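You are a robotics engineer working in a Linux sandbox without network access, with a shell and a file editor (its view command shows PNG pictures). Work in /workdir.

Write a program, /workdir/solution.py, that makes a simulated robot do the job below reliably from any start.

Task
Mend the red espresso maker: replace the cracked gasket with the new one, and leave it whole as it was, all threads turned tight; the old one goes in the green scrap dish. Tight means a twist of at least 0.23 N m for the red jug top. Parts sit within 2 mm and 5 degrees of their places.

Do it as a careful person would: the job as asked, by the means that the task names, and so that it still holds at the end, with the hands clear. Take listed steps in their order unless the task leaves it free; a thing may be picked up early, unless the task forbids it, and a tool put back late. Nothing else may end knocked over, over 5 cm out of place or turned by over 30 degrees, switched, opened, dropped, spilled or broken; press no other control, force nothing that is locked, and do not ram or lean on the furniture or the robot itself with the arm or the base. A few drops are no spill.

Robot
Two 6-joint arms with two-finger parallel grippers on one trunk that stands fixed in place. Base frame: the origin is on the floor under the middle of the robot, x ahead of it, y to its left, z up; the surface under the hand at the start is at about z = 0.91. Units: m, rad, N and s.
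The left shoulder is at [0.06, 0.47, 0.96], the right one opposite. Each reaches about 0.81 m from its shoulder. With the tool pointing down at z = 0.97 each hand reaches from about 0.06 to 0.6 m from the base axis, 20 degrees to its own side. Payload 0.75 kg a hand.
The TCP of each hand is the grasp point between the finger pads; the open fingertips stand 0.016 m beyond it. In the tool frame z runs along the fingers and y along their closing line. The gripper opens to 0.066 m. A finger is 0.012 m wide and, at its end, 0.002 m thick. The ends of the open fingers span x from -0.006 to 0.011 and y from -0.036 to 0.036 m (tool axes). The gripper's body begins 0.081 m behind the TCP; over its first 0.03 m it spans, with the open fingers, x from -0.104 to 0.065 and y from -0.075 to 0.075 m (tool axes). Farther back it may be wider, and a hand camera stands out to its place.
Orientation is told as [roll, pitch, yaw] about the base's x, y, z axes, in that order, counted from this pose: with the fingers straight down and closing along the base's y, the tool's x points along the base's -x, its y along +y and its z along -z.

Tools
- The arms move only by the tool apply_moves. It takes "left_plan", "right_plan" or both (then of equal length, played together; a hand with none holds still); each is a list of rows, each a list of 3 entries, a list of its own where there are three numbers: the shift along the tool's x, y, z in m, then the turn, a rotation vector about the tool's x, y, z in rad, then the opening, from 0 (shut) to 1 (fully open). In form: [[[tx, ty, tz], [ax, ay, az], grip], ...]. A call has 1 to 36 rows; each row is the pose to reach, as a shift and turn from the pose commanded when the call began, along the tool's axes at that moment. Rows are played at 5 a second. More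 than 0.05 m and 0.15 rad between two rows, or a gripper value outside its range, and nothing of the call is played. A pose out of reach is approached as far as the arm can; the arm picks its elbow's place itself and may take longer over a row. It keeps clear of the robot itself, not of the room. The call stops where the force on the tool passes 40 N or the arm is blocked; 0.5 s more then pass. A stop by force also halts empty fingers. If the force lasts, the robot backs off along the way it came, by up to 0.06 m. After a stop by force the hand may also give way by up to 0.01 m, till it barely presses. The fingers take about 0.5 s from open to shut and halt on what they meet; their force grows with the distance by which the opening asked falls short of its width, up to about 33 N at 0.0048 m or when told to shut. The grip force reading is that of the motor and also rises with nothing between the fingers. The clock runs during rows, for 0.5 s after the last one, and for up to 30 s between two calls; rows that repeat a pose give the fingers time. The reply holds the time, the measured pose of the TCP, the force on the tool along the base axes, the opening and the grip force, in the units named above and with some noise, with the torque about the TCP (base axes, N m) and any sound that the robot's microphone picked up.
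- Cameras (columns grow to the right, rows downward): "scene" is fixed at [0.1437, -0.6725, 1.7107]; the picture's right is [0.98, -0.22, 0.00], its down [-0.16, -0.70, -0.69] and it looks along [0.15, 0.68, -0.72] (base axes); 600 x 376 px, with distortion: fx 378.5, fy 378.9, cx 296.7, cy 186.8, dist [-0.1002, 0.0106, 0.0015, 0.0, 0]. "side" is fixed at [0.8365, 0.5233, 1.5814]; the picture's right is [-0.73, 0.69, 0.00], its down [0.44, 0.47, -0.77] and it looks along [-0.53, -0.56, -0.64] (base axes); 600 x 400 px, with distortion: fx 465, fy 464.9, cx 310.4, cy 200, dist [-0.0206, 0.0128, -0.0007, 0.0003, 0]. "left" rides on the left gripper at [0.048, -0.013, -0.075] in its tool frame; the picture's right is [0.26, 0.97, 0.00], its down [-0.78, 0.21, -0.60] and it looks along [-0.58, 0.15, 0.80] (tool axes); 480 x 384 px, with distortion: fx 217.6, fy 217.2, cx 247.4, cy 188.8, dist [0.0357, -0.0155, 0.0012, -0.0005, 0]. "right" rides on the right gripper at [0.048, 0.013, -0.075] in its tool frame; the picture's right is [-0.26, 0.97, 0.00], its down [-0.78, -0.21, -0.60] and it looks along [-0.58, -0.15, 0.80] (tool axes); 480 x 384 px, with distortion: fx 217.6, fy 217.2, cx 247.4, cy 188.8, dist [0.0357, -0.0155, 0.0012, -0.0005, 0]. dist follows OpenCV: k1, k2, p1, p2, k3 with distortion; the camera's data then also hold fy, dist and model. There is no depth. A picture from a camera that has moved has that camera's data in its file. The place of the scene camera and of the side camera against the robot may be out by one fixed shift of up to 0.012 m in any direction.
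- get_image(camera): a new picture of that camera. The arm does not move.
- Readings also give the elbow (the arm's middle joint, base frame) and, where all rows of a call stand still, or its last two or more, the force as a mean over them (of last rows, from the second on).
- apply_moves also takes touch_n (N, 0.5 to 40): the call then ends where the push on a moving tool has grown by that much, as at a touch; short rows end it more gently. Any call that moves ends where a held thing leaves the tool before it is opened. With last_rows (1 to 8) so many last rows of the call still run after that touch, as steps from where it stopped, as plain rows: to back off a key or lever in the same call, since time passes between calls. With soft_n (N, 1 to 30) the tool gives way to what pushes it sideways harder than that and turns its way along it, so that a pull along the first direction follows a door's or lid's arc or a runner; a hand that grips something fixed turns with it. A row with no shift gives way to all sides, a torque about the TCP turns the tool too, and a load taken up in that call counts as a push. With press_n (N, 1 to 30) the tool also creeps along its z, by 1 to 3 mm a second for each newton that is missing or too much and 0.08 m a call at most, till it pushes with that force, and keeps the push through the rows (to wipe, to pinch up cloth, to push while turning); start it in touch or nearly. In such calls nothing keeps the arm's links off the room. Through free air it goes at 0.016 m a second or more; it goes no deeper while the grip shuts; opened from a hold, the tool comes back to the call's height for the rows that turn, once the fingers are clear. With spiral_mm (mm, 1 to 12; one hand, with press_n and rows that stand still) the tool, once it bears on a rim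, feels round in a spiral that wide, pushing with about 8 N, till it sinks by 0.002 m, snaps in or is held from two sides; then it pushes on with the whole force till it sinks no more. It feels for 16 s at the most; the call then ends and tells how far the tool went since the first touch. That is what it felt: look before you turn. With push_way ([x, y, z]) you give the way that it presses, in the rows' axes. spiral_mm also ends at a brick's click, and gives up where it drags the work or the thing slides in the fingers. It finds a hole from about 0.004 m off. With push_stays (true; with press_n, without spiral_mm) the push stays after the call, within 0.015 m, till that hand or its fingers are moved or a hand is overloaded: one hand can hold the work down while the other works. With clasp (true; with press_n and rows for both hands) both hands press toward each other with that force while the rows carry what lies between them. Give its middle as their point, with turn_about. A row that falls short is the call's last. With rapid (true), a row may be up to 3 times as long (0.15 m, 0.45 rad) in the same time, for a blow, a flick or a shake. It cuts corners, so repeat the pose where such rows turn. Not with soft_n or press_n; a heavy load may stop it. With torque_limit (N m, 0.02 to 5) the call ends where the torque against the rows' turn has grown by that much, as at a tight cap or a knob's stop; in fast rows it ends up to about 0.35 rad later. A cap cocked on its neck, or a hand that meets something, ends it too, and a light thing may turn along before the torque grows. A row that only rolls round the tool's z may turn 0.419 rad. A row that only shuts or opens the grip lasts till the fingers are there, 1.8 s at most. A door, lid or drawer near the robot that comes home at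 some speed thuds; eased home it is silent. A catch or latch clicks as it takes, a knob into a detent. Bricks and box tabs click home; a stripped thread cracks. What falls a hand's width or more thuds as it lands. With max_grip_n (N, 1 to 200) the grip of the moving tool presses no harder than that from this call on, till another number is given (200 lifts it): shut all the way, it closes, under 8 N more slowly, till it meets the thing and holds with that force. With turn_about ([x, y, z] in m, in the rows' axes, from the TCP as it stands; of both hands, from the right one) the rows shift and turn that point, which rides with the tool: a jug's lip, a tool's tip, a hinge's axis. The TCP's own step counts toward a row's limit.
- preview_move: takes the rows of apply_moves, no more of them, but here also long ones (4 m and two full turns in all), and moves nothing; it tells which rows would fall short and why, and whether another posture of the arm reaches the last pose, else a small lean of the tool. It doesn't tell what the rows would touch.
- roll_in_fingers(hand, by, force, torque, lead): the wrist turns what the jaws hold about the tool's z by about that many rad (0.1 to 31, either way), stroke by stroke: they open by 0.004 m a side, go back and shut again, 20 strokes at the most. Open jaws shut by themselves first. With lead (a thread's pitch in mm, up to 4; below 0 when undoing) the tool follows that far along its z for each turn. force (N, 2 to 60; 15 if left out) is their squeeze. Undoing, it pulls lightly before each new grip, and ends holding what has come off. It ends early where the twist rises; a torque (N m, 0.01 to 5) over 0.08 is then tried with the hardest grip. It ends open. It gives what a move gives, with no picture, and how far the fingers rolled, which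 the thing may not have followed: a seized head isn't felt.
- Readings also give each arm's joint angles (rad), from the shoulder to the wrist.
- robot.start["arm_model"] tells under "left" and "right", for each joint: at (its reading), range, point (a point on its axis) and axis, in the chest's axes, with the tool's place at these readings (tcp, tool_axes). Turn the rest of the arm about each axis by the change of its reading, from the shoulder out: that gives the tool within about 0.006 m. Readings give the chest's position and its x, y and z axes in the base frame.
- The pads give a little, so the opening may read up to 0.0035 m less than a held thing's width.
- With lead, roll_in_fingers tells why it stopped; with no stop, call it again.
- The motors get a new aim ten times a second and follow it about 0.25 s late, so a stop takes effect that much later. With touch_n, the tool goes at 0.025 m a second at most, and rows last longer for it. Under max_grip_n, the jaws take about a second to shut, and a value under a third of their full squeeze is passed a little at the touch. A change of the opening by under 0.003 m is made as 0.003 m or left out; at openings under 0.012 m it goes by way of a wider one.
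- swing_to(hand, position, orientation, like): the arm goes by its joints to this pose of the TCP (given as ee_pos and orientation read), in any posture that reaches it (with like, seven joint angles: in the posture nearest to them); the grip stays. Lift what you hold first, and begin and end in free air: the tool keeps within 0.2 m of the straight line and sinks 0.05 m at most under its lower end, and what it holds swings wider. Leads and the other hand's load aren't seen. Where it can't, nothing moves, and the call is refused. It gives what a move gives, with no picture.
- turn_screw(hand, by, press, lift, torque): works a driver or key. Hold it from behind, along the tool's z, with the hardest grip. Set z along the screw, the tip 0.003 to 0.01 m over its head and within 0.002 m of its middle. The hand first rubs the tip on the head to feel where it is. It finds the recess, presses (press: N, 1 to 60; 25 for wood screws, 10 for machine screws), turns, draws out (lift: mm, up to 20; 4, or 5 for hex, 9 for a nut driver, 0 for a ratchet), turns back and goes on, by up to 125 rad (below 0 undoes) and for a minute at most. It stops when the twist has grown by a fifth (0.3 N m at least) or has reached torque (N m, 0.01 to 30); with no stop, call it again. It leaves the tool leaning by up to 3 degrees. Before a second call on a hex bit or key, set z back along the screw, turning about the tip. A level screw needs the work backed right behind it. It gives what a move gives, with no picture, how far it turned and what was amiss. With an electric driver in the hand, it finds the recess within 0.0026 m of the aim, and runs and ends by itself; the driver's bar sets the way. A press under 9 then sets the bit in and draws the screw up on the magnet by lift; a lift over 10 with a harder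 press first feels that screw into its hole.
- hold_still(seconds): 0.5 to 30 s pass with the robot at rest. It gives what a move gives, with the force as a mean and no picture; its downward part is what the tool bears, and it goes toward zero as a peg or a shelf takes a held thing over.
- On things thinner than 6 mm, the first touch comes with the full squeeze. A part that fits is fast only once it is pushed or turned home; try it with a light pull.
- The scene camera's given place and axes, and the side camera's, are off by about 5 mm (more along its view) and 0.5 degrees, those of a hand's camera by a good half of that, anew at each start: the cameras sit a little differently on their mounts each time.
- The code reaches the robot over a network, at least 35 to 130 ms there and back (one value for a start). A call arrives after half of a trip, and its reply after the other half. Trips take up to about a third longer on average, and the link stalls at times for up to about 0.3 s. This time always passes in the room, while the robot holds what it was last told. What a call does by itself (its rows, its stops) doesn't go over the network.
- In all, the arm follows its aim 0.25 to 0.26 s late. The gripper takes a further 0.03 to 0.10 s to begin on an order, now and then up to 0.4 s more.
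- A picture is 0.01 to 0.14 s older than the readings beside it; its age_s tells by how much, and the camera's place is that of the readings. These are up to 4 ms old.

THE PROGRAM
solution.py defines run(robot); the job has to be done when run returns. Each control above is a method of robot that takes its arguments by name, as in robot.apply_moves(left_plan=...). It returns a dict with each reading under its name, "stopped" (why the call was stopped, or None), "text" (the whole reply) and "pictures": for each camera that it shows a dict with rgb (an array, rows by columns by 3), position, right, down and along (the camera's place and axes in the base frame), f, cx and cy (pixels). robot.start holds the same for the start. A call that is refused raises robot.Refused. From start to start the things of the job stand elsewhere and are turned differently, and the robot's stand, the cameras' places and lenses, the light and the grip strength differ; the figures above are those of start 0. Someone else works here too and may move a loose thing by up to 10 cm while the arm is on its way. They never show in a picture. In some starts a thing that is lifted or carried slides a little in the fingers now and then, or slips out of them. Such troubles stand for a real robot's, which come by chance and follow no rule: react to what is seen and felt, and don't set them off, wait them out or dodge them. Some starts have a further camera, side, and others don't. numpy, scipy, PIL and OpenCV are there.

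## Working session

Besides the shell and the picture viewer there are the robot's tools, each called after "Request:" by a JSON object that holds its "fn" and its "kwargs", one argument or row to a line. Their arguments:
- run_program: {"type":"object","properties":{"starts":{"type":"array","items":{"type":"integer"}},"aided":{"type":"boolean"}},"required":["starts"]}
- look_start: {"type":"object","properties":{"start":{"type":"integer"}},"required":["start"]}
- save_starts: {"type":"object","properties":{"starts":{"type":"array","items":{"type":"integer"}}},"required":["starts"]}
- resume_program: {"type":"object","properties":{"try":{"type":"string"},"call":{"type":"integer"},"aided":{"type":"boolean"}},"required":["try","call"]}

Start 0 reads:
clock: 0.0
left_ee_pos: [0.286, 0.2094, 1.1503]
left_orientation: [0.009, 0.007, 0.0]
left_force: [-0.1, -0.7, 0.8]
left_torque: [0.01, 0.03, 0.0]
left_opening: 0.066
left_grasp_force: 0.0
left_joint angles: [0.855, 0.005, 0.0, 1.26, 0.0, 1.887, 0.855]
left_elbow: [0.0999, 0.4239, 1.2601]
right_ee_pos: [0.3007, -0.4701, 1.1585]
right_orientation: [-0.002, 0.006, -0.004]
right_force: [0.3, -0.4, 0.3]
right_torque: [-0.04, 0.02, -0.01]
right_opening: 0.066
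right_grasp_force: 0.1
right_joint angles: [0.0, -0.337, 0.0, 1.583, -0.002, 1.901, 0.002]
right_elbow: [0.0171, -0.47, 1.2631]
chest position: [-0.0, -0.0001, 0.96]
chest axes: [[1.0, 0.0, 0.0], [0.0, 1.0, 0.0], [0.0, 0.0, 1.0]]
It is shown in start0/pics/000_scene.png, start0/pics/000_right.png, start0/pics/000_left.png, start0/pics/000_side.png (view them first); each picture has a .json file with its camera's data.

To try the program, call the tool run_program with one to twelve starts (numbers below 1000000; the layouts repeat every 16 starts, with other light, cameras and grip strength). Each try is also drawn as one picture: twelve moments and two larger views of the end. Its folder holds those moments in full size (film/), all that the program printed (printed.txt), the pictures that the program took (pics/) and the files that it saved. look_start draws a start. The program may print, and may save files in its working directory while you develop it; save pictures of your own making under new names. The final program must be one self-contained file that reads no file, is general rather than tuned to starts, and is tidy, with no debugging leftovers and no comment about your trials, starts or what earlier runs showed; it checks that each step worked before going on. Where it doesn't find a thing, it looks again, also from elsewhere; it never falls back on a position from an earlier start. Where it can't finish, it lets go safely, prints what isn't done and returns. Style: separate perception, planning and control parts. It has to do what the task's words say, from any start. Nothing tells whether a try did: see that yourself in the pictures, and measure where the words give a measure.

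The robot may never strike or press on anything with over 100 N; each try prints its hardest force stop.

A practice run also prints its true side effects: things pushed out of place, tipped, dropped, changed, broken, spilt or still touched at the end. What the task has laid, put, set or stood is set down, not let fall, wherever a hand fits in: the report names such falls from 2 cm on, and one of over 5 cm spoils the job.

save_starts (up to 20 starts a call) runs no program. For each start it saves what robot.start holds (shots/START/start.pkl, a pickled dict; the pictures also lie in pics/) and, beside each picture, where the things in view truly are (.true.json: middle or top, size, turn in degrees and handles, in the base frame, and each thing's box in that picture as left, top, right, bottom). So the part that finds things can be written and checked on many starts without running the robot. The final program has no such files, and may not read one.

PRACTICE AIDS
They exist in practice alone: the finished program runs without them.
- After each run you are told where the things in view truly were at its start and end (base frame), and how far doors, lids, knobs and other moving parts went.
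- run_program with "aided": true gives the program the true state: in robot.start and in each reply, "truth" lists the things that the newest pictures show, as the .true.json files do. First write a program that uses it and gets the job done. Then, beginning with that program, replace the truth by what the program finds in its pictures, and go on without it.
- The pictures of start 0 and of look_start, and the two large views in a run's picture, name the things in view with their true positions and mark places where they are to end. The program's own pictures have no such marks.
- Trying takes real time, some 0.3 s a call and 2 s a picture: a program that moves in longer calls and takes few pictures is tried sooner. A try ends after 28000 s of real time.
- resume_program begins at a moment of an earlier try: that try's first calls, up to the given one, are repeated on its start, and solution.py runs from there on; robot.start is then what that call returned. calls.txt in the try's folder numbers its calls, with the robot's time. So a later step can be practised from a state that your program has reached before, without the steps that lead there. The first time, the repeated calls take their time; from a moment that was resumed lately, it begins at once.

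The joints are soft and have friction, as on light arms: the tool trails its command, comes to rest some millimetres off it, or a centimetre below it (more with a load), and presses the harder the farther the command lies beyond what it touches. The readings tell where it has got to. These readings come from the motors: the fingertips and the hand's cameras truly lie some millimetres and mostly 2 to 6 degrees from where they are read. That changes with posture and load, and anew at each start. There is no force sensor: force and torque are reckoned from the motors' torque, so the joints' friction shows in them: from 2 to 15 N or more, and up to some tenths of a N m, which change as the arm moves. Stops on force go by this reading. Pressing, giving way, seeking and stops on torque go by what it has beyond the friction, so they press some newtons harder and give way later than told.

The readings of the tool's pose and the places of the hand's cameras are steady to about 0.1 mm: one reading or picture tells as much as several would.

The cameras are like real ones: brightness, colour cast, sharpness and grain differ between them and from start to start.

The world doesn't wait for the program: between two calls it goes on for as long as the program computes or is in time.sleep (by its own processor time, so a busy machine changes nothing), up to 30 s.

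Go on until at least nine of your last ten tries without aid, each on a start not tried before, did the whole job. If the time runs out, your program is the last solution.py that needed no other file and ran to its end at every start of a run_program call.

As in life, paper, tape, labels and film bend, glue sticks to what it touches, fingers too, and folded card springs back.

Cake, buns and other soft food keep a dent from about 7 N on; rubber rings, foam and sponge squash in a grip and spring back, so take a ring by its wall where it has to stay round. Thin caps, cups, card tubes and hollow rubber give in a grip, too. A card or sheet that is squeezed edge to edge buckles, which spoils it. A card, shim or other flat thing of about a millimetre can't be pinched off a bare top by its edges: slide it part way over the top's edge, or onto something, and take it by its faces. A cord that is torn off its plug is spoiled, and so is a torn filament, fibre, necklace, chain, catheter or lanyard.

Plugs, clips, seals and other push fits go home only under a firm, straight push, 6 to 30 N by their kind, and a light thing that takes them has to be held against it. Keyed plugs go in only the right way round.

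```bash
cd /workdir; ls -laR . | head -50; cat start0/pics/*.json; nproc; free -g; python3 -c "import sys,cv2,scipy,numpy;print(sys.version,cv2.__version__,scipy.__version__,numpy.__version__)"; pip list 2>/dev/null
```

```text
.:
total 16
drwxr-xr-x  4 agent agent 4096 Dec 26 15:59 .
drwxr-xr-x 22 root  root  4096 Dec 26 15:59 ..
drwxr-xr-x  2 agent agent 4096 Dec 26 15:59 pics
drwxr-xr-x  3 agent agent 4096 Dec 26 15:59 start0

./pics:
total 8
drwxr-xr-x 2 agent agent 4096 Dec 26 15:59 .
drwxr-xr-x 4 agent agent 4096 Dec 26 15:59 ..

./start0:
total 12
drwxr-xr-x 3 agent agent 4096 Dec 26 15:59 .
drwxr-xr-x 4 agent agent 4096 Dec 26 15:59 ..
drwxr-xr-x 2 agent agent 4096 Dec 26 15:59 pics

./start0/pics:
total 1312
drwxr-xr-x 2 agent agent   4096 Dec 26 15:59 .
drwxr-xr-x 3 agent agent   4096 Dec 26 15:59 ..
-rw-r--r-- 1 agent agent    276 Jan  1  1970 000_left.json
-rw-r--r-- 1 agent agent 270654 Jan  1  1970 000_left.png
-rw-r--r-- 1 agent agent    279 Jan  1  1970 000_right.json
-rw-r--r-- 1 agent agent 291628 Jan  1  1970 000_right.png
-rw-r--r-- 1 agent agent    274 Jan  1  1970 000_scene.json
-rw-r--r-- 1 agent agent 323793 Jan  1  1970 000_scene.png
-rw-r--r-- 1 agent agent    277 Jan  1  1970 000_side.json
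-rw-r--r-- 1 agent agent 421278 Jan  1  1970 000_side.png
{"position": [0.2393, 0.1957, 1.225], "right": [-0.2552, 0.9668, 0.0088], "down": [0.7801, 0.2005, 0.5927], "along": [0.5712, 0.1581, -0.8054], "f": 217.6, "cx": 247.4, "cy": 188.8, "fy": 217.2, "dist": [0.0357, -0.0155, 0.0012, -0.0005, 0], "model": "radial", "age_s": 0.042}{"position": [0.2527, -0.4573, 1.2336], "right": [0.259, 0.9659, -0.0026], "down": [0.7781, -0.2071, 0.5931], "along": [0.5723, -0.1556, -0.8051], "f": 217.6, "cx": 247.4, "cy": 188.8, "fy": 217.2, "dist": [0.0357, -0.0155, 0.0012, -0.0005, 0], "model": "radial", "age_s": 0.053}{"position": [0.1437, -0.6725, 1.7107], "right": [0.9758, -0.2189, 0.0], "down": [-0.1576, -0.7026, -0.6939], "along": [0.1519, 0.6771, -0.7201], "f": 378.5, "cx": 296.7, "cy": 186.8, "fy": 378.9, "dist": [-0.1002, 0.0106, 0.0015, 0.0, 0], "model": "radial", "age_s": 0.039}{"position": [0.8365, 0.5233, 1.5814], "right": [-0.7255, 0.6883, 0.0], "down": [0.4429, 0.4669, -0.7654], "along": [-0.5268, -0.5553, -0.6436], "f": 465.0, "cx": 310.4, "cy": 200.0, "fy": 464.9, "dist": [-0.0206, 0.0128, -0.0007, 0.0003, 0], "model": "radial", "age_s": 0.027}2
               total        used        free      shared  buff/cache   available
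Mem:               3           0           3           0           0           3
Swap:              0           0           0
3.13.15 (main, Aug  5 2026, 12:25:43) [GCC 15.3.0] 4.12.0 1.16.1 2.3.5
```

View /workdir/start0/pics/000_scene.png

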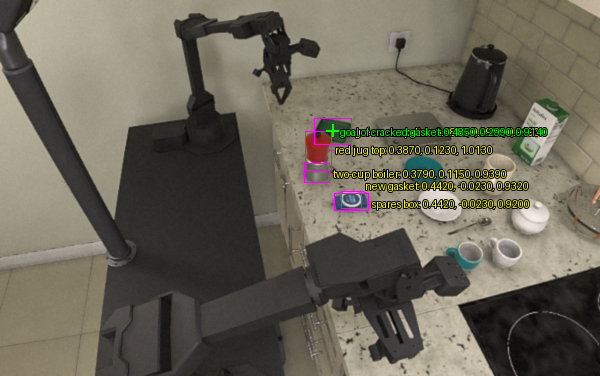

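View /workdir/start0/pics/000_right.png

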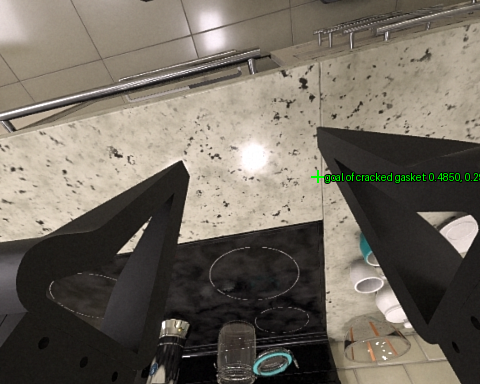

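View /workdir/start0/pics/000_left.png

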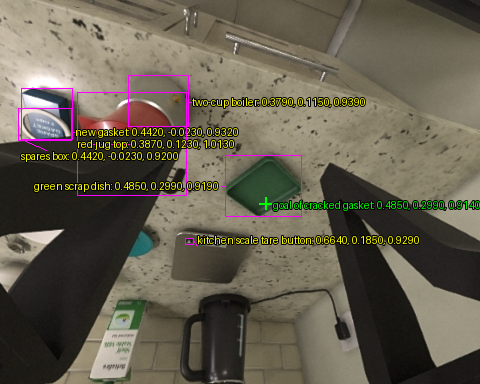

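View /workdir/start0/pics/000_side.png

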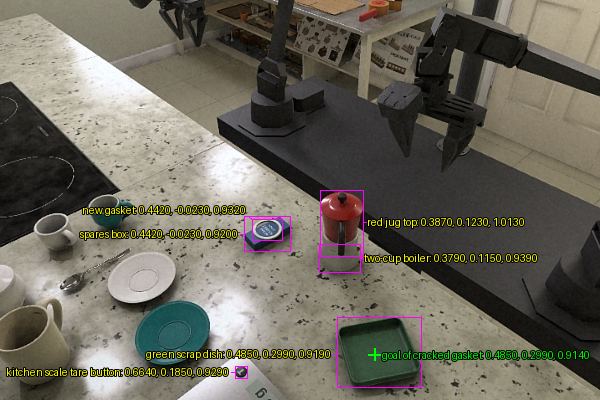

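Request:
{"fn": "save_starts", "kwargs": {
  "starts": [0,1,2,3,4,5,6,7,8,9,10,11,12,13,14,15]
}}

```text
shots/0: start.pkl, pics/000_scene.true.json, pics/000_right.true.json, pics/000_left.true.json, pics/000_side.true.json
shots/1: start.pkl, pics/000_scene.true.json, pics/000_right.true.json, pics/000_left.true.json, pics/000_side.true.json
shots/2: start.pkl, pics/000_scene.true.json, pics/000_right.true.json, pics/000_left.true.json, pics/000_side.true.json
shots/3: start.pkl, pics/000_scene.true.json, pics/000_right.true.json, pics/000_left.true.json, pics/000_side.true.json
shots/4: start.pkl, pics/000_scene.true.json, pics/000_right.true.json, pics/000_left.true.json, pics/000_side.true.json
shots/5: start.pkl, pics/000_scene.true.json, pics/000_right.true.json, pics/000_left.true.json, pics/000_side.true.json
shots/6: start.pkl, pics/000_scene.true.json, pics/000_right.true.json, pics/000_left.true.json, pics/000_side.true.json
shots/7: start.pkl, pics/000_scene.true.json, pics/000_right.true.json, pics/000_left.true.json, pics/000_side.true.json
shots/8: start.pkl, pics/000_scene.true.json, pics/000_right.true.json, pics/000_left.true.json, pics/000_side.true.json
shots/9: start.pkl, pics/000_scene.true.json, pics/000_right.true.json, pics/000_left.true.json, pics/000_side.true.json
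shots/10: start.pkl, pics/000_scene.true.json, pics/000_right.true.json, pics/000_left.true.json, pics/000_side.true.json
shots/11: start.pkl, pics/000_scene.true.json, pics/000_right.true.json, pics/000_left.true.json, pics/000_side.true.json
shots/12: start.pkl, pics/000_scene.true.json, pics/000_right.true.json, pics/000_left.true.json, pics/000_side.true.json
shots/13: start.pkl, pics/000_scene.true.json, pics/000_right.true.json, pics/000_left.true.json, pics/000_side.true.json
shots/14: start.pkl, pics/000_scene.true.json, pics/000_right.true.json, pics/000_left.true.json, pics/000_side.true.json
shots/15: start.pkl, pics/000_scene.true.json, pics/000_right.true.json, pics/000_left.true.json, pics/000_side.true.json
```

```bash
cd /workdir; ls shots/0 shots/0/pics; for f in shots/0/pics/*.true.json; do echo $f; cat $f; echo; done; python3 -c "
import pickle,pprint
d=pickle.load(open('shots/0/start.pkl','rb'))
for k,v in d.items():
    if k=='pictures':
        for c,p in v.items(): print(c,{a:(b if a!='rgb' else b.shape) for a,b in p.items()})
    else: print(k); pprint.pprint(v)
"
```

```text
shots/0:
pics
start.pkl

shots/0/pics:
000_left.json
000_left.png
000_left.true.json
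000_right.json
000_right.png
000_right.true.json
000_scene.json
000_scene.png
000_scene.true.json
000_side.json
000_side.png
000_side.true.json
shots/0/pics/000_left.true.json
{"time_s": 0.0, "things": [{"name": "two-cup boiler", "centre": [0.379, 0.115, 0.939], "size": [0.077, 0.077, 0.058], "yaw": -136.0, "tilt": 0, "foot_top_z": [0.91, 0.968], "box": [128, 75, 188, 126]}, {"name": "new gasket", "centre": [0.442, -0.023, 0.932], "size": [0.057, 0.057, 0.004], "yaw": -96.0, "tilt": 0, "foot_top_z": [0.93, 0.933], "box": [18, 108, 71, 140]}, {"name": "red jug top", "centre": [0.387, 0.123, 1.013], "size": [0.117, 0.074, 0.107], "yaw": -136.0, "tilt": 0, "foot_top_z": [0.959, 1.066], "box": [77, 92, 186, 195]}, {"name": "scrap", "top": [0.485, 0.299, 0.914], "size": [0.104, 0.094], "yaw": 148.0}, {"name": "green scrap dish", "centre": [0.485, 0.299, 0.919], "size": [0.11, 0.1, 0.018], "yaw": 148.0, "tilt": 0, "foot_top_z": [0.91, 0.928], "box": [225, 155, 301, 216]}, {"name": "spares box", "centre": [0.442, -0.023, 0.92], "size": [0.038, 0.085, 0.02], "yaw": -96.0, "tilt": 0, "foot_top_z": [0.91, 0.93], "box": [21, 88, 72, 139]}, {"name": "kitchen scale tare button", "centre": [0.664, 0.185, 0.929], "handles": [[0.664, 0.185, 0.931]], "moves": "slides", "axis": [0.0, 0.0, -1.0], "now": -0.0, "shut_open": [0.0, 0.002], "box": [185, 238, 193, 244]}]}
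shots/0/pics/000_right.true.json
{"time_s": 0.0, "things": [{"name": "two-cup boiler", "centre": [0.379, 0.115, 0.939], "size": [0.077, 0.077, 0.058], "yaw": -136.0, "tilt": 0, "foot_top_z": [0.91, 0.968]}, {"name": "new gasket", "centre": [0.442, -0.023, 0.932], "size": [0.057, 0.057, 0.004], "yaw": -96.0, "tilt": 0, "foot_top_z": [0.93, 0.933]}, {"name": "red jug top", "centre": [0.387, 0.123, 1.013], "size": [0.117, 0.074, 0.107], "yaw": -136.0, "tilt": 0, "foot_top_z": [0.959, 1.066]}, {"name": "scrap", "top": [0.485, 0.299, 0.914], "size": [0.104, 0.094], "yaw": 148.0}, {"name": "green scrap dish", "centre": [0.485, 0.299, 0.919], "size": [0.11, 0.1, 0.018], "yaw": 148.0, "tilt": 0, "foot_top_z": [0.91, 0.928]}, {"name": "spares box", "centre": [0.442, -0.023, 0.92], "size": [0.038, 0.085, 0.02], "yaw": -96.0, "tilt": 0, "foot_top_z": [0.91, 0.93]}, {"name": "kitchen scale tare button", "centre": [0.664, 0.185, 0.929], "handles": [[0.664, 0.185, 0.931]], "moves": "slides", "axis": [0.0, 0.0, -1.0], "now": -0.0, "shut_open": [0.0, 0.002]}]}
shots/0/pics/000_scene.true.json
{"time_s": 0.0, "things": [{"name": "two-cup boiler", "centre": [0.379, 0.115, 0.939], "size": [0.077, 0.077, 0.058], "yaw": -136.0, "tilt": 0, "foot_top_z": [0.91, 0.968], "box": [304, 163, 329, 182]}, {"name": "new gasket", "centre": [0.442, -0.023, 0.932], "size": [0.057, 0.057, 0.004], "yaw": -96.0, "tilt": 0, "foot_top_z": [0.93, 0.933], "box": [341, 191, 361, 208]}, {"name": "red jug top", "centre": [0.387, 0.123, 1.013], "size": [0.117, 0.074, 0.107], "yaw": -136.0, "tilt": 0, "foot_top_z": [0.959, 1.066], "box": [305, 131, 331, 170]}, {"name": "scrap", "top": [0.485, 0.299, 0.914], "size": [0.104, 0.094], "yaw": 148.0}, {"name": "green scrap dish", "centre": [0.485, 0.299, 0.919], "size": [0.11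, 0.1, 0.018], "yaw": 148.0, "tilt": 0, "foot_top_z": [0.91, 0.928], "box": [314, 118, 351, 144]}, {"name": "spares box", "centre": [0.442, -0.023, 0.92], "size": [0.038, 0.085, 0.02], "yaw": -96.0, "tilt": 0, "foot_top_z": [0.91, 0.93], "box": [334, 193, 368, 210]}, {"name": "kitchen scale tare button", "centre": [0.664, 0.185, 0.929], "handles": [[0.664, 0.185, 0.931]], "moves": "slides", "axis": [0.0, 0.0, -1.0], "now": -0.0, "shut_open": [0.0, 0.002]}]}
shots/0/pics/000_side.true.json
{"time_s": 0.0, "things": [{"name": "two-cup boiler", "centre": [0.379, 0.115, 0.939], "size": [0.077, 0.077, 0.058], "yaw": -136.0, "tilt": 0, "foot_top_z": [0.91, 0.968], "box": [319, 244, 360, 272]}, {"name": "new gasket", "centre": [0.442, -0.023, 0.932], "size": [0.057, 0.057, 0.004], "yaw": -96.0, "tilt": 0, "foot_top_z": [0.93, 0.933], "box": [252, 219, 282, 240]}, {"name": "red jug top", "centre": [0.387, 0.123, 1.013], "size": [0.117, 0.074, 0.107], "yaw": -136.0, "tilt": 0, "foot_top_z": [0.959, 1.066], "box": [320, 190, 363, 256]}, {"name": "scrap", "top": [0.485, 0.299, 0.914], "size": [0.104, 0.094], "yaw": 148.0}, {"name": "green scrap dish", "centre": [0.485, 0.299, 0.919], "size": [0.11, 0.1, 0.018], "yaw": 148.0, "tilt": 0, "foot_top_z": [0.91, 0.928], "box": [337, 317, 421, 387]}, {"name": "spares box", "centre": [0.442, -0.023, 0.92], "size": [0.038, 0.085, 0.02], "yaw": -96.0, "tilt": 0, "foot_top_z": [0.91, 0.93], "box": [244, 216, 290, 251]}, {"name": "kitchen scale tare button", "centre": [0.664, 0.185, 0.929], "handles": [[0.664, 0.185, 0.931]], "moves": "slides", "axis": [0.0, 0.0, -1.0], "now": -0.0, "shut_open": [0.0, 0.002], "box": [235, 366, 247, 378]}]}
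stopped
None
text
('clock: 0.0\n'
 'left_ee_pos: [0.286, 0.2094, 1.1503]\n'
 'left_orientation: [0.009, 0.007, 0.0]\n'
 'left_force: [-0.1, -0.7, 0.8]\n'
 'left_torque: [0.01, 0.03, 0.0]\n'
 'left_opening: 0.066\n'
 'left_grasp_force: 0.0\n'
 'left_joint angles: [0.855, 0.005, 0.0, 1.26, 0.0, 1.887, 0.855]\n'
 'left_elbow: [0.0999, 0.4239, 1.2601]\n'
 'right_ee_pos: [0.3007, -0.4701, 1.1585]\n'
 'right_orientation: [-0.002, 0.006, -0.004]\n'
 'right_force: [0.3, -0.4, 0.3]\n'
 'right_torque: [-0.04, 0.02, -0.01]\n'
 'right_opening: 0.066\n'
 'right_grasp_force: 0.1\n'
 'right_joint angles: [0.0, -0.337, 0.0, 1.583, -0.002, 1.901, 0.002]\n'
 'right_elbow: [0.0171, -0.47, 1.2631]\n'
 'chest position: [-0.0, -0.0001, 0.96]\n'
 'chest axes: [[1.0, 0.0, 0.0], [0.0, 1.0, 0.0], [0.0, 0.0, 1.0]]')
clock
0.0
left_ee_pos
[0.286, 0.2094, 1.1503]
left_orientation
[0.009, 0.007, 0.0]
left_force
[-0.1, -0.7, 0.8]
left_torque
[0.01, 0.03, 0.0]
left_opening
0.066
left_grasp_force
0.0
left_joint angles
[0.855, 0.005, 0.0, 1.26, 0.0, 1.887, 0.855]
left_elbow
[0.0999, 0.4239, 1.2601]
right_ee_pos
[0.3007, -0.4701, 1.1585]
right_orientation
[-0.002, 0.006, -0.004]
right_force
[0.3, -0.4, 0.3]
right_torque
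[-0.04, 0.02, -0.01]
right_opening
0.066
right_grasp_force
0.1
right_joint angles
[0.0, -0.337, 0.0, 1.583, -0.002, 1.901, 0.002]
right_elbow
[0.0171, -0.47, 1.2631]
chest position
[-0.0, -0.0001, 0.96]
chest axes
[[1.0, 0.0, 0.0], [0.0, 1.0, 0.0], [0.0, 0.0, 1.0]]
scene {'position': array([ 0.1437, -0.6725,  1.7107]), 'right': array([ 0.9758, -0.2189,  0.    ]), 'down': array([-0.1576, -0.7026, -0.6939]), 'along': array([ 0.1519,  0.6771, -0.7201]), 'f': 378.5, 'cx': 296.7, 'cy': 186.8, 'fy': 378.9, 'dist': array([-0.1002,  0.0106,  0.0015,  0.    ,  0.    ]), 'model': 'radial', 'age_s': 0.039, 'rgb': (376, 600, 3)}
right {'position': array([ 0.2527, -0.4573,  1.2336]), 'right': array([ 0.259 ,  0.9659, -0.0026]), 'down': array([ 0.7781, -0.2071,  0.5931]), 'along': array([ 0.5723, -0.1556, -0.8051]), 'f': 217.6, 'cx': 247.4, 'cy': 188.8, 'fy': 217.2, 'dist': array([ 0.0357, -0.0155,  0.0012, -0.0005,  0.    ]), 'model': 'radial', 'age_s': 0.053, 'rgb': (384, 480, 3)}
left {'position': array([0.2393, 0.1957, 1.225 ]), 'right': array([-0.2552,  0.9668,  0.0088]), 'down': array([0.7801, 0.2005, 0.5927]), 'along': array([ 0.5712,  0.1581, -0.8054]), 'f': 217.6, 'cx': 247.4, 'cy': 188.8, 'fy': 217.2, 'dist': array([ 0.0357, -0.0155,  0.0012, -0.0005,  0.    ]), 'model': 'radial', 'age_s': 0.042, 'rgb': (384, 480, 3)}
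side {'position': array([0.8365, 0.5233, 1.5814]), 'right': array([-0.7255,  0.6883,  0.    ]), 'down': array([ 0.4429,  0.4669, -0.7654]), 'along': array([-0.5268, -0.5553, -0.6436]), 'f': 465.0, 'cx': 310.4, 'cy': 200.0, 'fy': 464.9, 'dist': array([-0.0206,  0.0128, -0.0007,  0.0003,  0.    ]), 'model': 'radial', 'age_s': 0.027, 'rgb': (400, 600, 3)}
arm_model
{'left': {'at': [0.85591, 0.00576, 0.00017, 1.25926, 0.0007, 1.8874, 0.85451],
          'axis': [[0.0, 0.0, -1.0],
                   [0.7551, 0.6556, 0.0],
                   [0.0, 0.0, 0.0],
                   [0.7551, 0.6556, 0.0],
                   [-0.6252, 0.7201, -0.3009],
                   [0.7553, 0.6554, -0.0007],
                   [0.0077, -0.0079, 0.9999]],
          'point': [[0.06, 0.47, -0.048],
                    [0.06, 0.47, 0.0],
                    [0.06, 0.47, 0.0],
                    [0.1002, 0.4237, 0.2996],
                    [0.2252, 0.2797, 0.3598],
                    [0.2877, 0.2077, 0.3899],
                    [0.2869, 0.2085, 0.2852]],
          'range': [[-3.05433, 3.05433],
                    [-1.81514, 1.22173],
                    [0.0, 0.0],
                    [0.03491, 3.10669],
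                    [-3.05433, 3.05433],
                    [-1.8326, 2.19911],
                    [-3.05433, 3.05433]],
          'slides': [False, False, False, False, False, False, False],
          'tcp': [0.2863, 0.2093, 0.1902],
          'tool_axes': [[-1.0, 0.0007, 0.007],
                        [0.0007, 1.0, 0.0079],
                        [-0.0069, 0.0079, -0.9999]]},
 'right': {'at': [0.0007, -0.3365, 0.0, 1.58354, -0.00105, 1.89997, 0.00244],
           'axis': [[0.0, 0.0, 1.0],
                    [-0.0006, 1.0, 0.0],
                    [0.0, 0.0, 0.0],
                    [-0.0006, 1.0, 0.0],
                    [0.948, 0.0006, 0.3181],
                    [-0.0003, 1.0, -0.001],
                    [-0.0053, -0.001, -1.0]],
           'point': [[0.06, -0.47, -0.0481],
                     [0.06, -0.47, 0.0],
                     [0.06, -0.47, 0.0],
                     [0.0172, -0.47, 0.3028],
                     [0.2068, -0.4699, 0.3665],
                     [0.3016, -0.4698, 0.3983],
                     [0.301, -0.47, 0.2935]],
           'range': [[-3.05433, 3.05433],
                     [-1.81514, 1.22173],
                     [0.0, 0.0],
                     [0.03491, 3.10669],
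                     [-3.05433, 3.05433],
                     [-1.8326, 2.19911],
                     [-3.05433, 3.05433]],
           'slides': [False, False, False, False, False, False, False],
           'tcp': [0.3006, -0.4701, 0.1985],
           'tool_axes': [[-1.0, 0.003, 0.0045],
                         [0.003, 1.0, -0.001],
                         [-0.0045, -0.001, -1.0]]}}
```

```bash
cd /workdir; python3 -c "
import json,pickle
for s in range(16):
    d=json.load(open(f'shots/{s}/pics/000_scene.true.json'))
    st=pickle.load(open(f'shots/{s}/start.pkl','rb'))
    print('---',s, st['left_ee_pos'],st['right_ee_pos'],st['chest position'], st['pictures']['scene']['position'], list(st['pictures']))
    for t in d['things']:
        print('   ',t['name'],t.get('centre',t.get('top')),t.get('size'),t.get('yaw'),t.get('foot_top_z'),t.get('box'))
"
python3 -c "
from PIL import Image
for cam in ['scene','side','left','right']:
    ims=[Image.open(f'/workdir/shots/{s}/pics/000_{cam}.png') for s in range(16)]
    w,h=ims[0].size
    for k in range(2):
        M=Image.new('RGB',(w*3,h*3))
        for i in range(8):
            M.paste(ims[k*8+i],((i%3)*w,(i//3)*h))
        M.save(f'/workdir/pics/m_{cam}_{k}.png')
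"
```

```text
--- 0 [0.286, 0.2094, 1.1503] [0.3007, -0.4701, 1.1585] [-0.0, -0.0001, 0.96] [ 0.1437 -0.6725  1.7107] ['scene', 'right', 'left', 'side']
    two-cup boiler [0.379, 0.115, 0.939] [0.077, 0.077, 0.058] -136.0 [0.91, 0.968] [304, 163, 329, 182]
    new gasket [0.442, -0.023, 0.932] [0.057, 0.057, 0.004] -96.0 [0.93, 0.933] [341, 191, 361, 208]
    red jug top [0.387, 0.123, 1.013] [0.117, 0.074, 0.107] -136.0 [0.959, 1.066] [305, 131, 331, 170]
    scrap [0.485, 0.299, 0.914] [0.104, 0.094] 148.0 None None
    green scrap dish [0.485, 0.299, 0.919] [0.11, 0.1, 0.018] 148.0 [0.91, 0.928] [314, 118, 351, 144]
    spares box [0.442, -0.023, 0.92] [0.038, 0.085, 0.02] -96.0 [0.91, 0.93] [334, 193, 368, 210]
    kitchen scale tare button [0.664, 0.185, 0.929] None None None None
--- 1 [0.2949, 0.296, 1.1759] [0.3005, -0.4701, 1.1587] [-0.0, -0.0, 0.9601] [ 0.1004 -0.697   1.6891] ['scene', 'right', 'left', 'side']
    two-cup boiler [0.381, 0.118, 0.939] [0.077, 0.077, 0.058] -35.0 [0.91, 0.968] [295, 160, 323, 181]
    new gasket [0.332, -0.042, 0.932] [0.057, 0.057, 0.004] -103.0 [0.93, 0.933] [298, 202, 322, 219]
    red jug top [0.372, 0.125, 1.013] [0.117, 0.074, 0.107] -35.0 [0.959, 1.066] [284, 123, 328, 166]
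    scrap [0.441, 0.405, 0.914] [0.104, 0.094] -58.0 None None
    green scrap dish [0.441, 0.405, 0.919] [0.11, 0.1, 0.018] -58.0 [0.91, 0.928] [277, 96, 320, 123]
    kitchen scale tare button [0.614, 0.185, 0.929] None None None None
    espresso cup [0.595, -0.27, 0.938] [0.084, 0.06, 0.056] 150.0 [0.91, 0.966] None
    spares box [0.332, -0.042, 0.92] [0.038, 0.085, 0.02] -103.0 [0.91, 0.93] [292, 204, 328, 223]
    pantry cupboard drawer [0.49, 0.285, 0.781] None None None [242, 152, 263, 196]
--- 2 [0.2822, 0.3097, 1.1509] [0.3005, -0.4705, 1.1582] [-0.0001, 0.0002, 0.9599] [-0.3221  0.2704  1.7139] ['scene', 'right', 'left', 'side']
    two-cup boiler [0.358, 0.191, 0.939] [0.077, 0.077, 0.058] -116.0 [0.91, 0.968] [272, 229, 306, 253]
    new gasket [0.386, -0.037, 0.932] [0.057, 0.057, 0.004] -52.0 [0.93, 0.933] [373, 206, 398, 225]
    red jug top [0.363, 0.201, 1.013] [0.117, 0.074, 0.107] -116.0 [0.959, 1.066] [258, 186, 311, 237]
    scrap [0.364, 0.348, 0.914] [0.104, 0.094] -105.0 None None
    green scrap dish [0.364, 0.348, 0.919] [0.11, 0.1, 0.018] -105.0 [0.91, 0.928] [187, 222, 246, 265]
    kitchen scale tare button [0.614, 0.185, 0.929] None None None [276, 158, 283, 163]
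    espresso cup [0.595, -0.27, 0.938] [0.084, 0.06, 0.056] 150.0 [0.91, 0.966] [438, 131, 463, 159]
    pantry cupboard drawer [0.49, 0.285, 0.781] None None None [156, 284, 345, 330]
    spares box [0.386, -0.037, 0.92] [0.038, 0.085, 0.02] -52.0 [0.91, 0.93] [366, 202, 406, 235]
--- 3 [0.3211, 0.364, 1.1508] [0.3004, -0.4704, 1.1588] [-0.0001, -0.0001, 0.9599] [ 0.1234 -0.7213  1.631 ] ['scene', 'right', 'left', 'side']
    two-cup boiler [0.451, 0.159, 0.939] [0.077, 0.077, 0.058] -105.0 [0.91, 0.968] [297, 166, 324, 186]
    new gasket [0.334, 0.035, 0.932] [0.057, 0.057, 0.004] -101.0 [0.93, 0.933] [272, 199, 294, 215]
    red jug top [0.454, 0.17, 1.013] [0.117, 0.074, 0.107] -105.0 [0.959, 1.066] [298, 130, 326, 171]
    scrap [0.463, 0.33, 0.914] [0.104, 0.094] 15.0 None None
    green scrap dish [0.463, 0.33, 0.919] [0.11, 0.1, 0.018] 15.0 [0.91, 0.928] [275, 131, 306, 158]
    kitchen scale tare button [0.614, 0.235, 0.929] None None None None
    spares box [0.334, 0.035, 0.92] [0.038, 0.085, 0.02] -101.0 [0.91, 0.93] [266, 202, 300, 219]
    pantry cupboard drawer [0.49, 0.335, 0.781] None None None [225, 167, 243, 206]
    espresso cup [0.595, -0.22, 0.938] [0.084, 0.06, 0.056] 150.0 [0.91, 0.966] [420, 236, 430, 269]
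    kitchen scale [0.7, 0.29, 0.919] [0.17, 0.22, 0.018] -90.0 [0.91, 0.928] [330, 120, 410, 157]
--- 4 [0.3271, 0.4786, 1.1508] [0.3005, -0.4703, 1.1588] [-0.0001, -0.0002, 0.96] [-0.3274  0.309   1.6904] ['scene', 'right', 'left', 'side']
    two-cup boiler [0.355, 0.215, 0.939] [0.077, 0.077, 0.058] -54.0 [0.91, 0.968] [219, 223, 251, 248]
    new gasket [0.316, -0.045, 0.932] [0.057, 0.057, 0.004] -87.0 [0.93, 0.933] [332, 204, 356, 222]
    red jug top [0.348, 0.224, 1.013] [0.117, 0.074, 0.107] -54.0 [0.959, 1.066] [209, 184, 248, 232]
    scrap [0.393, 0.355, 0.914] [0.104, 0.094] -74.0 None None
    green scrap dish [0.393, 0.355, 0.919] [0.11, 0.1, 0.018] -74.0 [0.91, 0.928] [143, 214, 202, 262]
    espresso cup [0.595, -0.27, 0.938] [0.084, 0.06, 0.056] 150.0 [0.91, 0.966] [363, 114, 384, 138]
    pantry cupboard drawer [0.49, 0.285, 0.781] None None None [126, 263, 302, 340]
--- 5 [0.2562, 0.1377, 1.1707] [0.2751, -0.093, 1.1491] [0.0001, 0.0, 0.96] [ 0.127  -0.7977  1.6951] ['scene', 'right', 'left', 'side']
    two-cup boiler [0.356, 0.046, 0.939] [0.077, 0.077, 0.058] -94.0 [0.91, 0.968] [305, 231, 336, 254]
    new gasket [0.435, -0.077, 0.932] [0.057, 0.057, 0.004] -87.0 [0.93, 0.933] [354, 259, 380, 278]
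    red jug top [0.357, 0.058, 1.013] [0.117, 0.074, 0.107] -94.0 [0.959, 1.066] [308, 189, 338, 238]
    scrap [0.461, 0.187, 0.914] [0.104, 0.094] -12.0 None None
    spares box [0.435, -0.077, 0.92] [0.038, 0.085, 0.02] -87.0 [0.91, 0.93] [346, 261, 388, 284]
    green scrap dish [0.461, 0.187, 0.919] [0.11, 0.1, 0.018] -12.0 [0.91, 0.928] [326, 190, 367, 217]
    kitchen scale tare button [0.614, 0.135, 0.929] None None None [403, 203, 409, 208]
    saucer [0.63, -0.14, 0.918] [0.12, 0.118, 0.016] -90.0 [0.91, 0.926] [431, 259, 485, 299]
    top cutlery unit drawer [0.49, -0.198, 0.78] None None None [283, 326, 302, 388]
--- 6 [0.2618, 0.3982, 1.2071] [0.3004, -0.4707, 1.1585] [-0.0002, 0.0, 0.9598] [-0.4989  0.2251  1.5312] ['scene', 'right', 'left', 'side']
    two-cup boiler [0.346, 0.201, 0.939] [0.077, 0.077, 0.058] -146.0 [0.91, 0.968] [193, 227, 228, 256]
    new gasket [0.325, 0.072, 0.932] [0.057, 0.057, 0.004] -80.0 [0.93, 0.933] [257, 226, 283, 242]
    red jug top [0.355, 0.207, 1.013] [0.117, 0.074, 0.107] -146.0 [0.959, 1.066] [184, 181, 223, 235]
    scrap [0.339, 0.379, 0.914] [0.104, 0.094] 178.0 None None
    green scrap dish [0.339, 0.379, 0.919] [0.11, 0.1, 0.018] 178.0 [0.91, 0.928] [97, 235, 151, 278]
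    spares box [0.325, 0.072, 0.92] [0.038, 0.085, 0.02] -80.0 [0.91, 0.93] [255, 223, 285, 255]
--- 7 [0.2938, 0.2985, 1.1813] [0.3004, -0.4697, 1.1585] [-0.0, 0.0001, 0.9601] [ 0.3466 -0.8021  1.5982] ['scene', 'right', 'left', 'side']
    two-cup boiler [0.421, 0.177, 0.939] [0.077, 0.077, 0.058] -100.0 [0.91, 0.968] [304, 216, 335, 239]
    new gasket [0.447, -0.022, 0.932] [0.057, 0.057, 0.004] -92.0 [0.93, 0.933] [325, 266, 351, 282]
    red jug top [0.423, 0.188, 1.013] [0.117, 0.074, 0.107] -100.0 [0.959, 1.066] [306, 175, 336, 221]
    scrap [0.556, 0.311, 0.914] [0.104, 0.094] -101.0 None None
    green scrap dish [0.556, 0.311, 0.919] [0.11, 0.1, 0.018] -101.0 [0.91, 0.928] [346, 186, 384, 214]
    espresso cup [0.645, -0.32, 0.938] [0.084, 0.06, 0.056] 150.0 [0.91, 0.966] [451, 364, 506, 386]
    spares box [0.447, -0.022, 0.92] [0.038, 0.085, 0.02] -92.0 [0.91, 0.93] [317, 270, 359, 286]
--- 8 [0.3535, 0.3998, 1.1507] [0.3003, -0.4699, 1.1585] [0.0, 0.0, 0.96] [ 0.3816 -0.6116  1.8094] ['scene', 'right', 'left', 'side']
    two-cup boiler [0.347, 0.155, 0.939] [0.077, 0.077, 0.058] -125.0 [0.91, 0.968] [305, 201, 336, 222]
    new gasket [0.32, -0.076, 0.932] [0.057, 0.057, 0.004] -75.0 [0.93, 0.933] [285, 273, 311, 296]
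    red jug top [0.354, 0.164, 1.013] [0.117, 0.074, 0.107] -125.0 [0.959, 1.066] [306, 163, 341, 208]
    scrap [0.455, 0.361, 0.914] [0.104, 0.094] -61.0 None None
    green scrap dish [0.455, 0.361, 0.919] [0.11, 0.1, 0.018] -61.0 [0.91, 0.928] [342, 139, 391, 176]
    espresso cup [0.595, -0.32, 0.938] [0.084, 0.06, 0.056] 150.0 [0.91, 0.966] None
    pantry cupboard drawer [0.49, 0.235, 0.781] None None None None
    kitchen scale tare button [0.614, 0.135, 0.929] None None None [426, 219, 434, 226]
--- 9 [0.297, 0.2954, 1.1503] [0.3007, -0.4702, 1.1586] [-0.0, 0.0001, 0.9598] [ 0.202  -0.8333  2.0724] ['scene', 'right', 'left', 'side']
    two-cup boiler [0.398, 0.24, 0.939] [0.077, 0.077, 0.058] -145.0 [0.91, 0.968] [289, 190, 311, 206]
    new gasket [0.511, -0.094, 0.932] [0.057, 0.057, 0.004] -99.0 [0.93, 0.933] [349, 263, 369, 280]
    red jug top [0.407, 0.247, 1.013] [0.117, 0.074, 0.107] -145.0 [0.959, 1.066] [289, 163, 316, 195]
    scrap [0.521, 0.389, 0.914] [0.104, 0.094] -106.0 None None
    green scrap dish [0.521, 0.389, 0.919] [0.11, 0.1, 0.018] -106.0 [0.91, 0.928] [312, 150, 341, 176]
    espresso cup [0.645, -0.32, 0.938] [0.084, 0.06, 0.056] 150.0 [0.91, 0.966] [415, 318, 450, 345]
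    pantry cupboard drawer [0.54, 0.235, 0.781] None None None [266, 203, 279, 248]
--- 10 [0.2779, 0.2193, 1.1508] [0.3005, -0.4697, 1.1587] [-0.0001, 0.0001, 0.9601] [ 0.3105 -0.7342  1.6783] ['scene', 'right', 'left', 'side']
    two-cup boiler [0.357, 0.094, 0.939] [0.077, 0.077, 0.058] -53.0 [0.91, 0.968] [304, 224, 336, 247]
    new gasket [0.445, -0.043, 0.932] [0.057, 0.057, 0.004] -115.0 [0.93, 0.933] [349, 263, 376, 283]
    red jug top [0.351, 0.104, 1.013] [0.117, 0.074, 0.107] -53.0 [0.959, 1.066] [303, 182, 339, 230]
    scrap [0.46, 0.256, 0.914] [0.104, 0.094] -19.0 None None
    green scrap dish [0.46, 0.256, 0.919] [0.11, 0.1, 0.018] -19.0 [0.91, 0.928] [336, 177, 381, 209]
    spares box [0.445, -0.043, 0.92] [0.038, 0.085, 0.02] -115.0 [0.91, 0.93] [341, 262, 384, 292]
    kitchen scale tare button [0.614, 0.185, 0.929] None None None [417, 206, 424, 210]
    espresso cup [0.595, -0.27, 0.938] [0.084, 0.06, 0.056] 150.0 [0.91, 0.966] [435, 343, 485, 385]
    pantry cupboard drawer [0.49, 0.285, 0.781] None None None [274, 197, 279, 245]
--- 11 [0.3004, 0.4252, 1.1508] [0.3002, -0.4702, 1.1586] [-0.0001, 0.0001, 0.9599] [-0.2662  0.0504  1.798 ] ['scene', 'right', 'left', 'side']
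    two-cup boiler [0.363, 0.39, 0.939] [0.077, 0.077, 0.058] -139.0 [0.91, 0.968] [117, 223, 150, 250]
    new gasket [0.381, 0.019, 0.932] [0.057, 0.057, 0.004] -79.0 [0.93, 0.933] [272, 206, 295, 225]
    red jug top [0.372, 0.398, 1.013] [0.117, 0.074, 0.107] -139.0 [0.959, 1.066] [102, 191, 143, 237]
    scrap [0.367, 0.252, 0.914] [0.104, 0.094] 97.0 None None
    green scrap dish [0.367, 0.252, 0.919] [0.11, 0.1, 0.018] 97.0 [0.91, 0.928] [166, 209, 214, 251]
    pantry cupboard drawer [0.49, 0.335, 0.781] None None None [81, 274, 249, 308]
    kitchen scale tare button [0.614, 0.235, 0.929] None None None [198, 153, 204, 158]
    espresso cup [0.595, -0.22, 0.938] [0.084, 0.06, 0.056] 150.0 [0.91, 0.966] [352, 130, 375, 157]
--- 12 [0.3004, 0.47, 1.1579] [0.222, -0.6849, 1.1435] [-0.0001, -0.0, 0.96] [-0.2471 -0.8958  2.0593] ['scene', 'right', 'left', 'side']
    two-cup boiler [0.404, -0.144, 0.939] [0.077, 0.077, 0.058] -147.0 [0.91, 0.968] [304, 194, 328, 212]
    new gasket [0.372, -0.017, 0.932] [0.057, 0.057, 0.004] -110.0 [0.93, 0.933] [276, 174, 293, 187]
    red jug top [0.414, -0.138, 1.013] [0.117, 0.074, 0.107] -147.0 [0.959, 1.066] [305, 163, 330, 201]
    scrap [0.462, 0.298, 0.914] [0.104, 0.094] -154.0 None None
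    green scrap dish [0.462, 0.298, 0.919] [0.11, 0.1, 0.018] -154.0 [0.91, 0.928] [236, 112, 272, 138]
--- 13 [0.2852, 0.2105, 1.1513] [0.301, -0.4696, 1.1584] [-0.0001, -0.0001, 0.9599] [ 0.5238 -0.7042  1.6757] ['scene', 'right', 'left', 'side']
    two-cup boiler [0.325, 0.117, 0.939] [0.077, 0.077, 0.058] -118.0 [0.91, 0.968] [313, 169, 344, 191]
    new gasket [0.476, -0.109, 0.932] [0.057, 0.057, 0.004] -122.0 [0.93, 0.933] [355, 246, 382, 268]
    red jug top [0.331, 0.127, 1.013] [0.117, 0.074, 0.107] -118.0 [0.959, 1.066] [315, 131, 350, 175]
    scrap [0.462, 0.241, 0.914] [0.104, 0.094] 180.0 None None
    green scrap dish [0.462, 0.241, 0.919] [0.11, 0.1, 0.018] 180.0 [0.91, 0.928] [366, 144, 412, 177]
    espresso cup [0.595, -0.32, 0.938] [0.084, 0.06, 0.056] 150.0 [0.91, 0.966] [391, 340, 438, 384]
    kitchen scale tare button [0.614, 0.135, 0.929] None None None [440, 193, 448, 199]
    pantry cupboard drawer [0.49, 0.235, 0.781] None None None None
    spares box [0.476, -0.109, 0.92] [0.038, 0.085, 0.02] -122.0 [0.91, 0.93] [348, 242, 390, 280]
--- 14 [0.2712, 0.2289, 1.1502] [0.3005, -0.4698, 1.1581] [0.0001, 0.0001, 0.9599] [ 0.3422 -0.6868  1.7498] ['scene', 'right', 'left', 'side']
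    two-cup boiler [0.406, 0.102, 0.939] [0.077, 0.077, 0.058] -99.0 [0.91, 0.968] [311, 227, 342, 250]
    new gasket [0.387, -0.057, 0.932] [0.057, 0.057, 0.004] -70.0 [0.93, 0.933] [308, 275, 334, 297]
    red jug top [0.408, 0.113, 1.013] [0.117, 0.074, 0.107] -99.0 [0.959, 1.066] [313, 184, 346, 234]
    scrap [0.509, 0.399, 0.914] [0.104, 0.094] -81.0 None None
    green scrap dish [0.509, 0.399, 0.919] [0.11, 0.1, 0.018] -81.0 [0.91, 0.928] [338, 148, 379, 177]
    spares box [0.387, -0.057, 0.92] [0.038, 0.085, 0.02] -70.0 [0.91, 0.93] [299, 275, 342, 304]
    kitchen scale tare button [0.614, 0.185, 0.929] None None None [403, 208, 411, 214]
    espresso cup [0.595, -0.27, 0.938] [0.084, 0.06, 0.056] 150.0 [0.91, 0.966] [416, 357, 464, 387]
    pantry cupboard drawer [0.49, 0.285, 0.781] None None None None
--- 15 [0.3135, 0.277, 1.1503] [0.3004, -0.4701, 1.1586] [0.0, -0.0001, 0.9602] [ 0.0495 -0.6822  1.6671] ['scene', 'right', 'left', 'side']
    two-cup boiler [0.383, 0.142, 0.939] [0.077, 0.077, 0.058] -132.0 [0.91, 0.968] [276, 166, 304, 187]
    new gasket [0.464, -0.054, 0.932] [0.057, 0.057, 0.004] -108.0 [0.93, 0.933] [340, 202, 364, 219]
    red jug top [0.391, 0.15, 1.013] [0.117, 0.074, 0.107] -132.0 [0.959, 1.066] [275, 128, 305, 172]
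    scrap [0.451, 0.284, 0.914] [0.104, 0.094] -103.0 None None
    green scrap dish [0.451, 0.284, 0.919] [0.11, 0.1, 0.018] -103.0 [0.91, 0.928] [274, 128, 312, 153]
    espresso cup [0.595, -0.32, 0.938] [0.084, 0.06, 0.056] 150.0 [0.91, 0.966] [461, 265, 490, 287]
    kitchen scale tare button [0.614, 0.135, 0.929] None None None None
    pantry cupboard drawer [0.49, 0.235, 0.781] None None None [223, 169, 274, 263]
    spares box [0.464, -0.054, 0.92] [0.038, 0.085, 0.02] -108.0 [0.91, 0.93] [333, 205, 370, 223]
```

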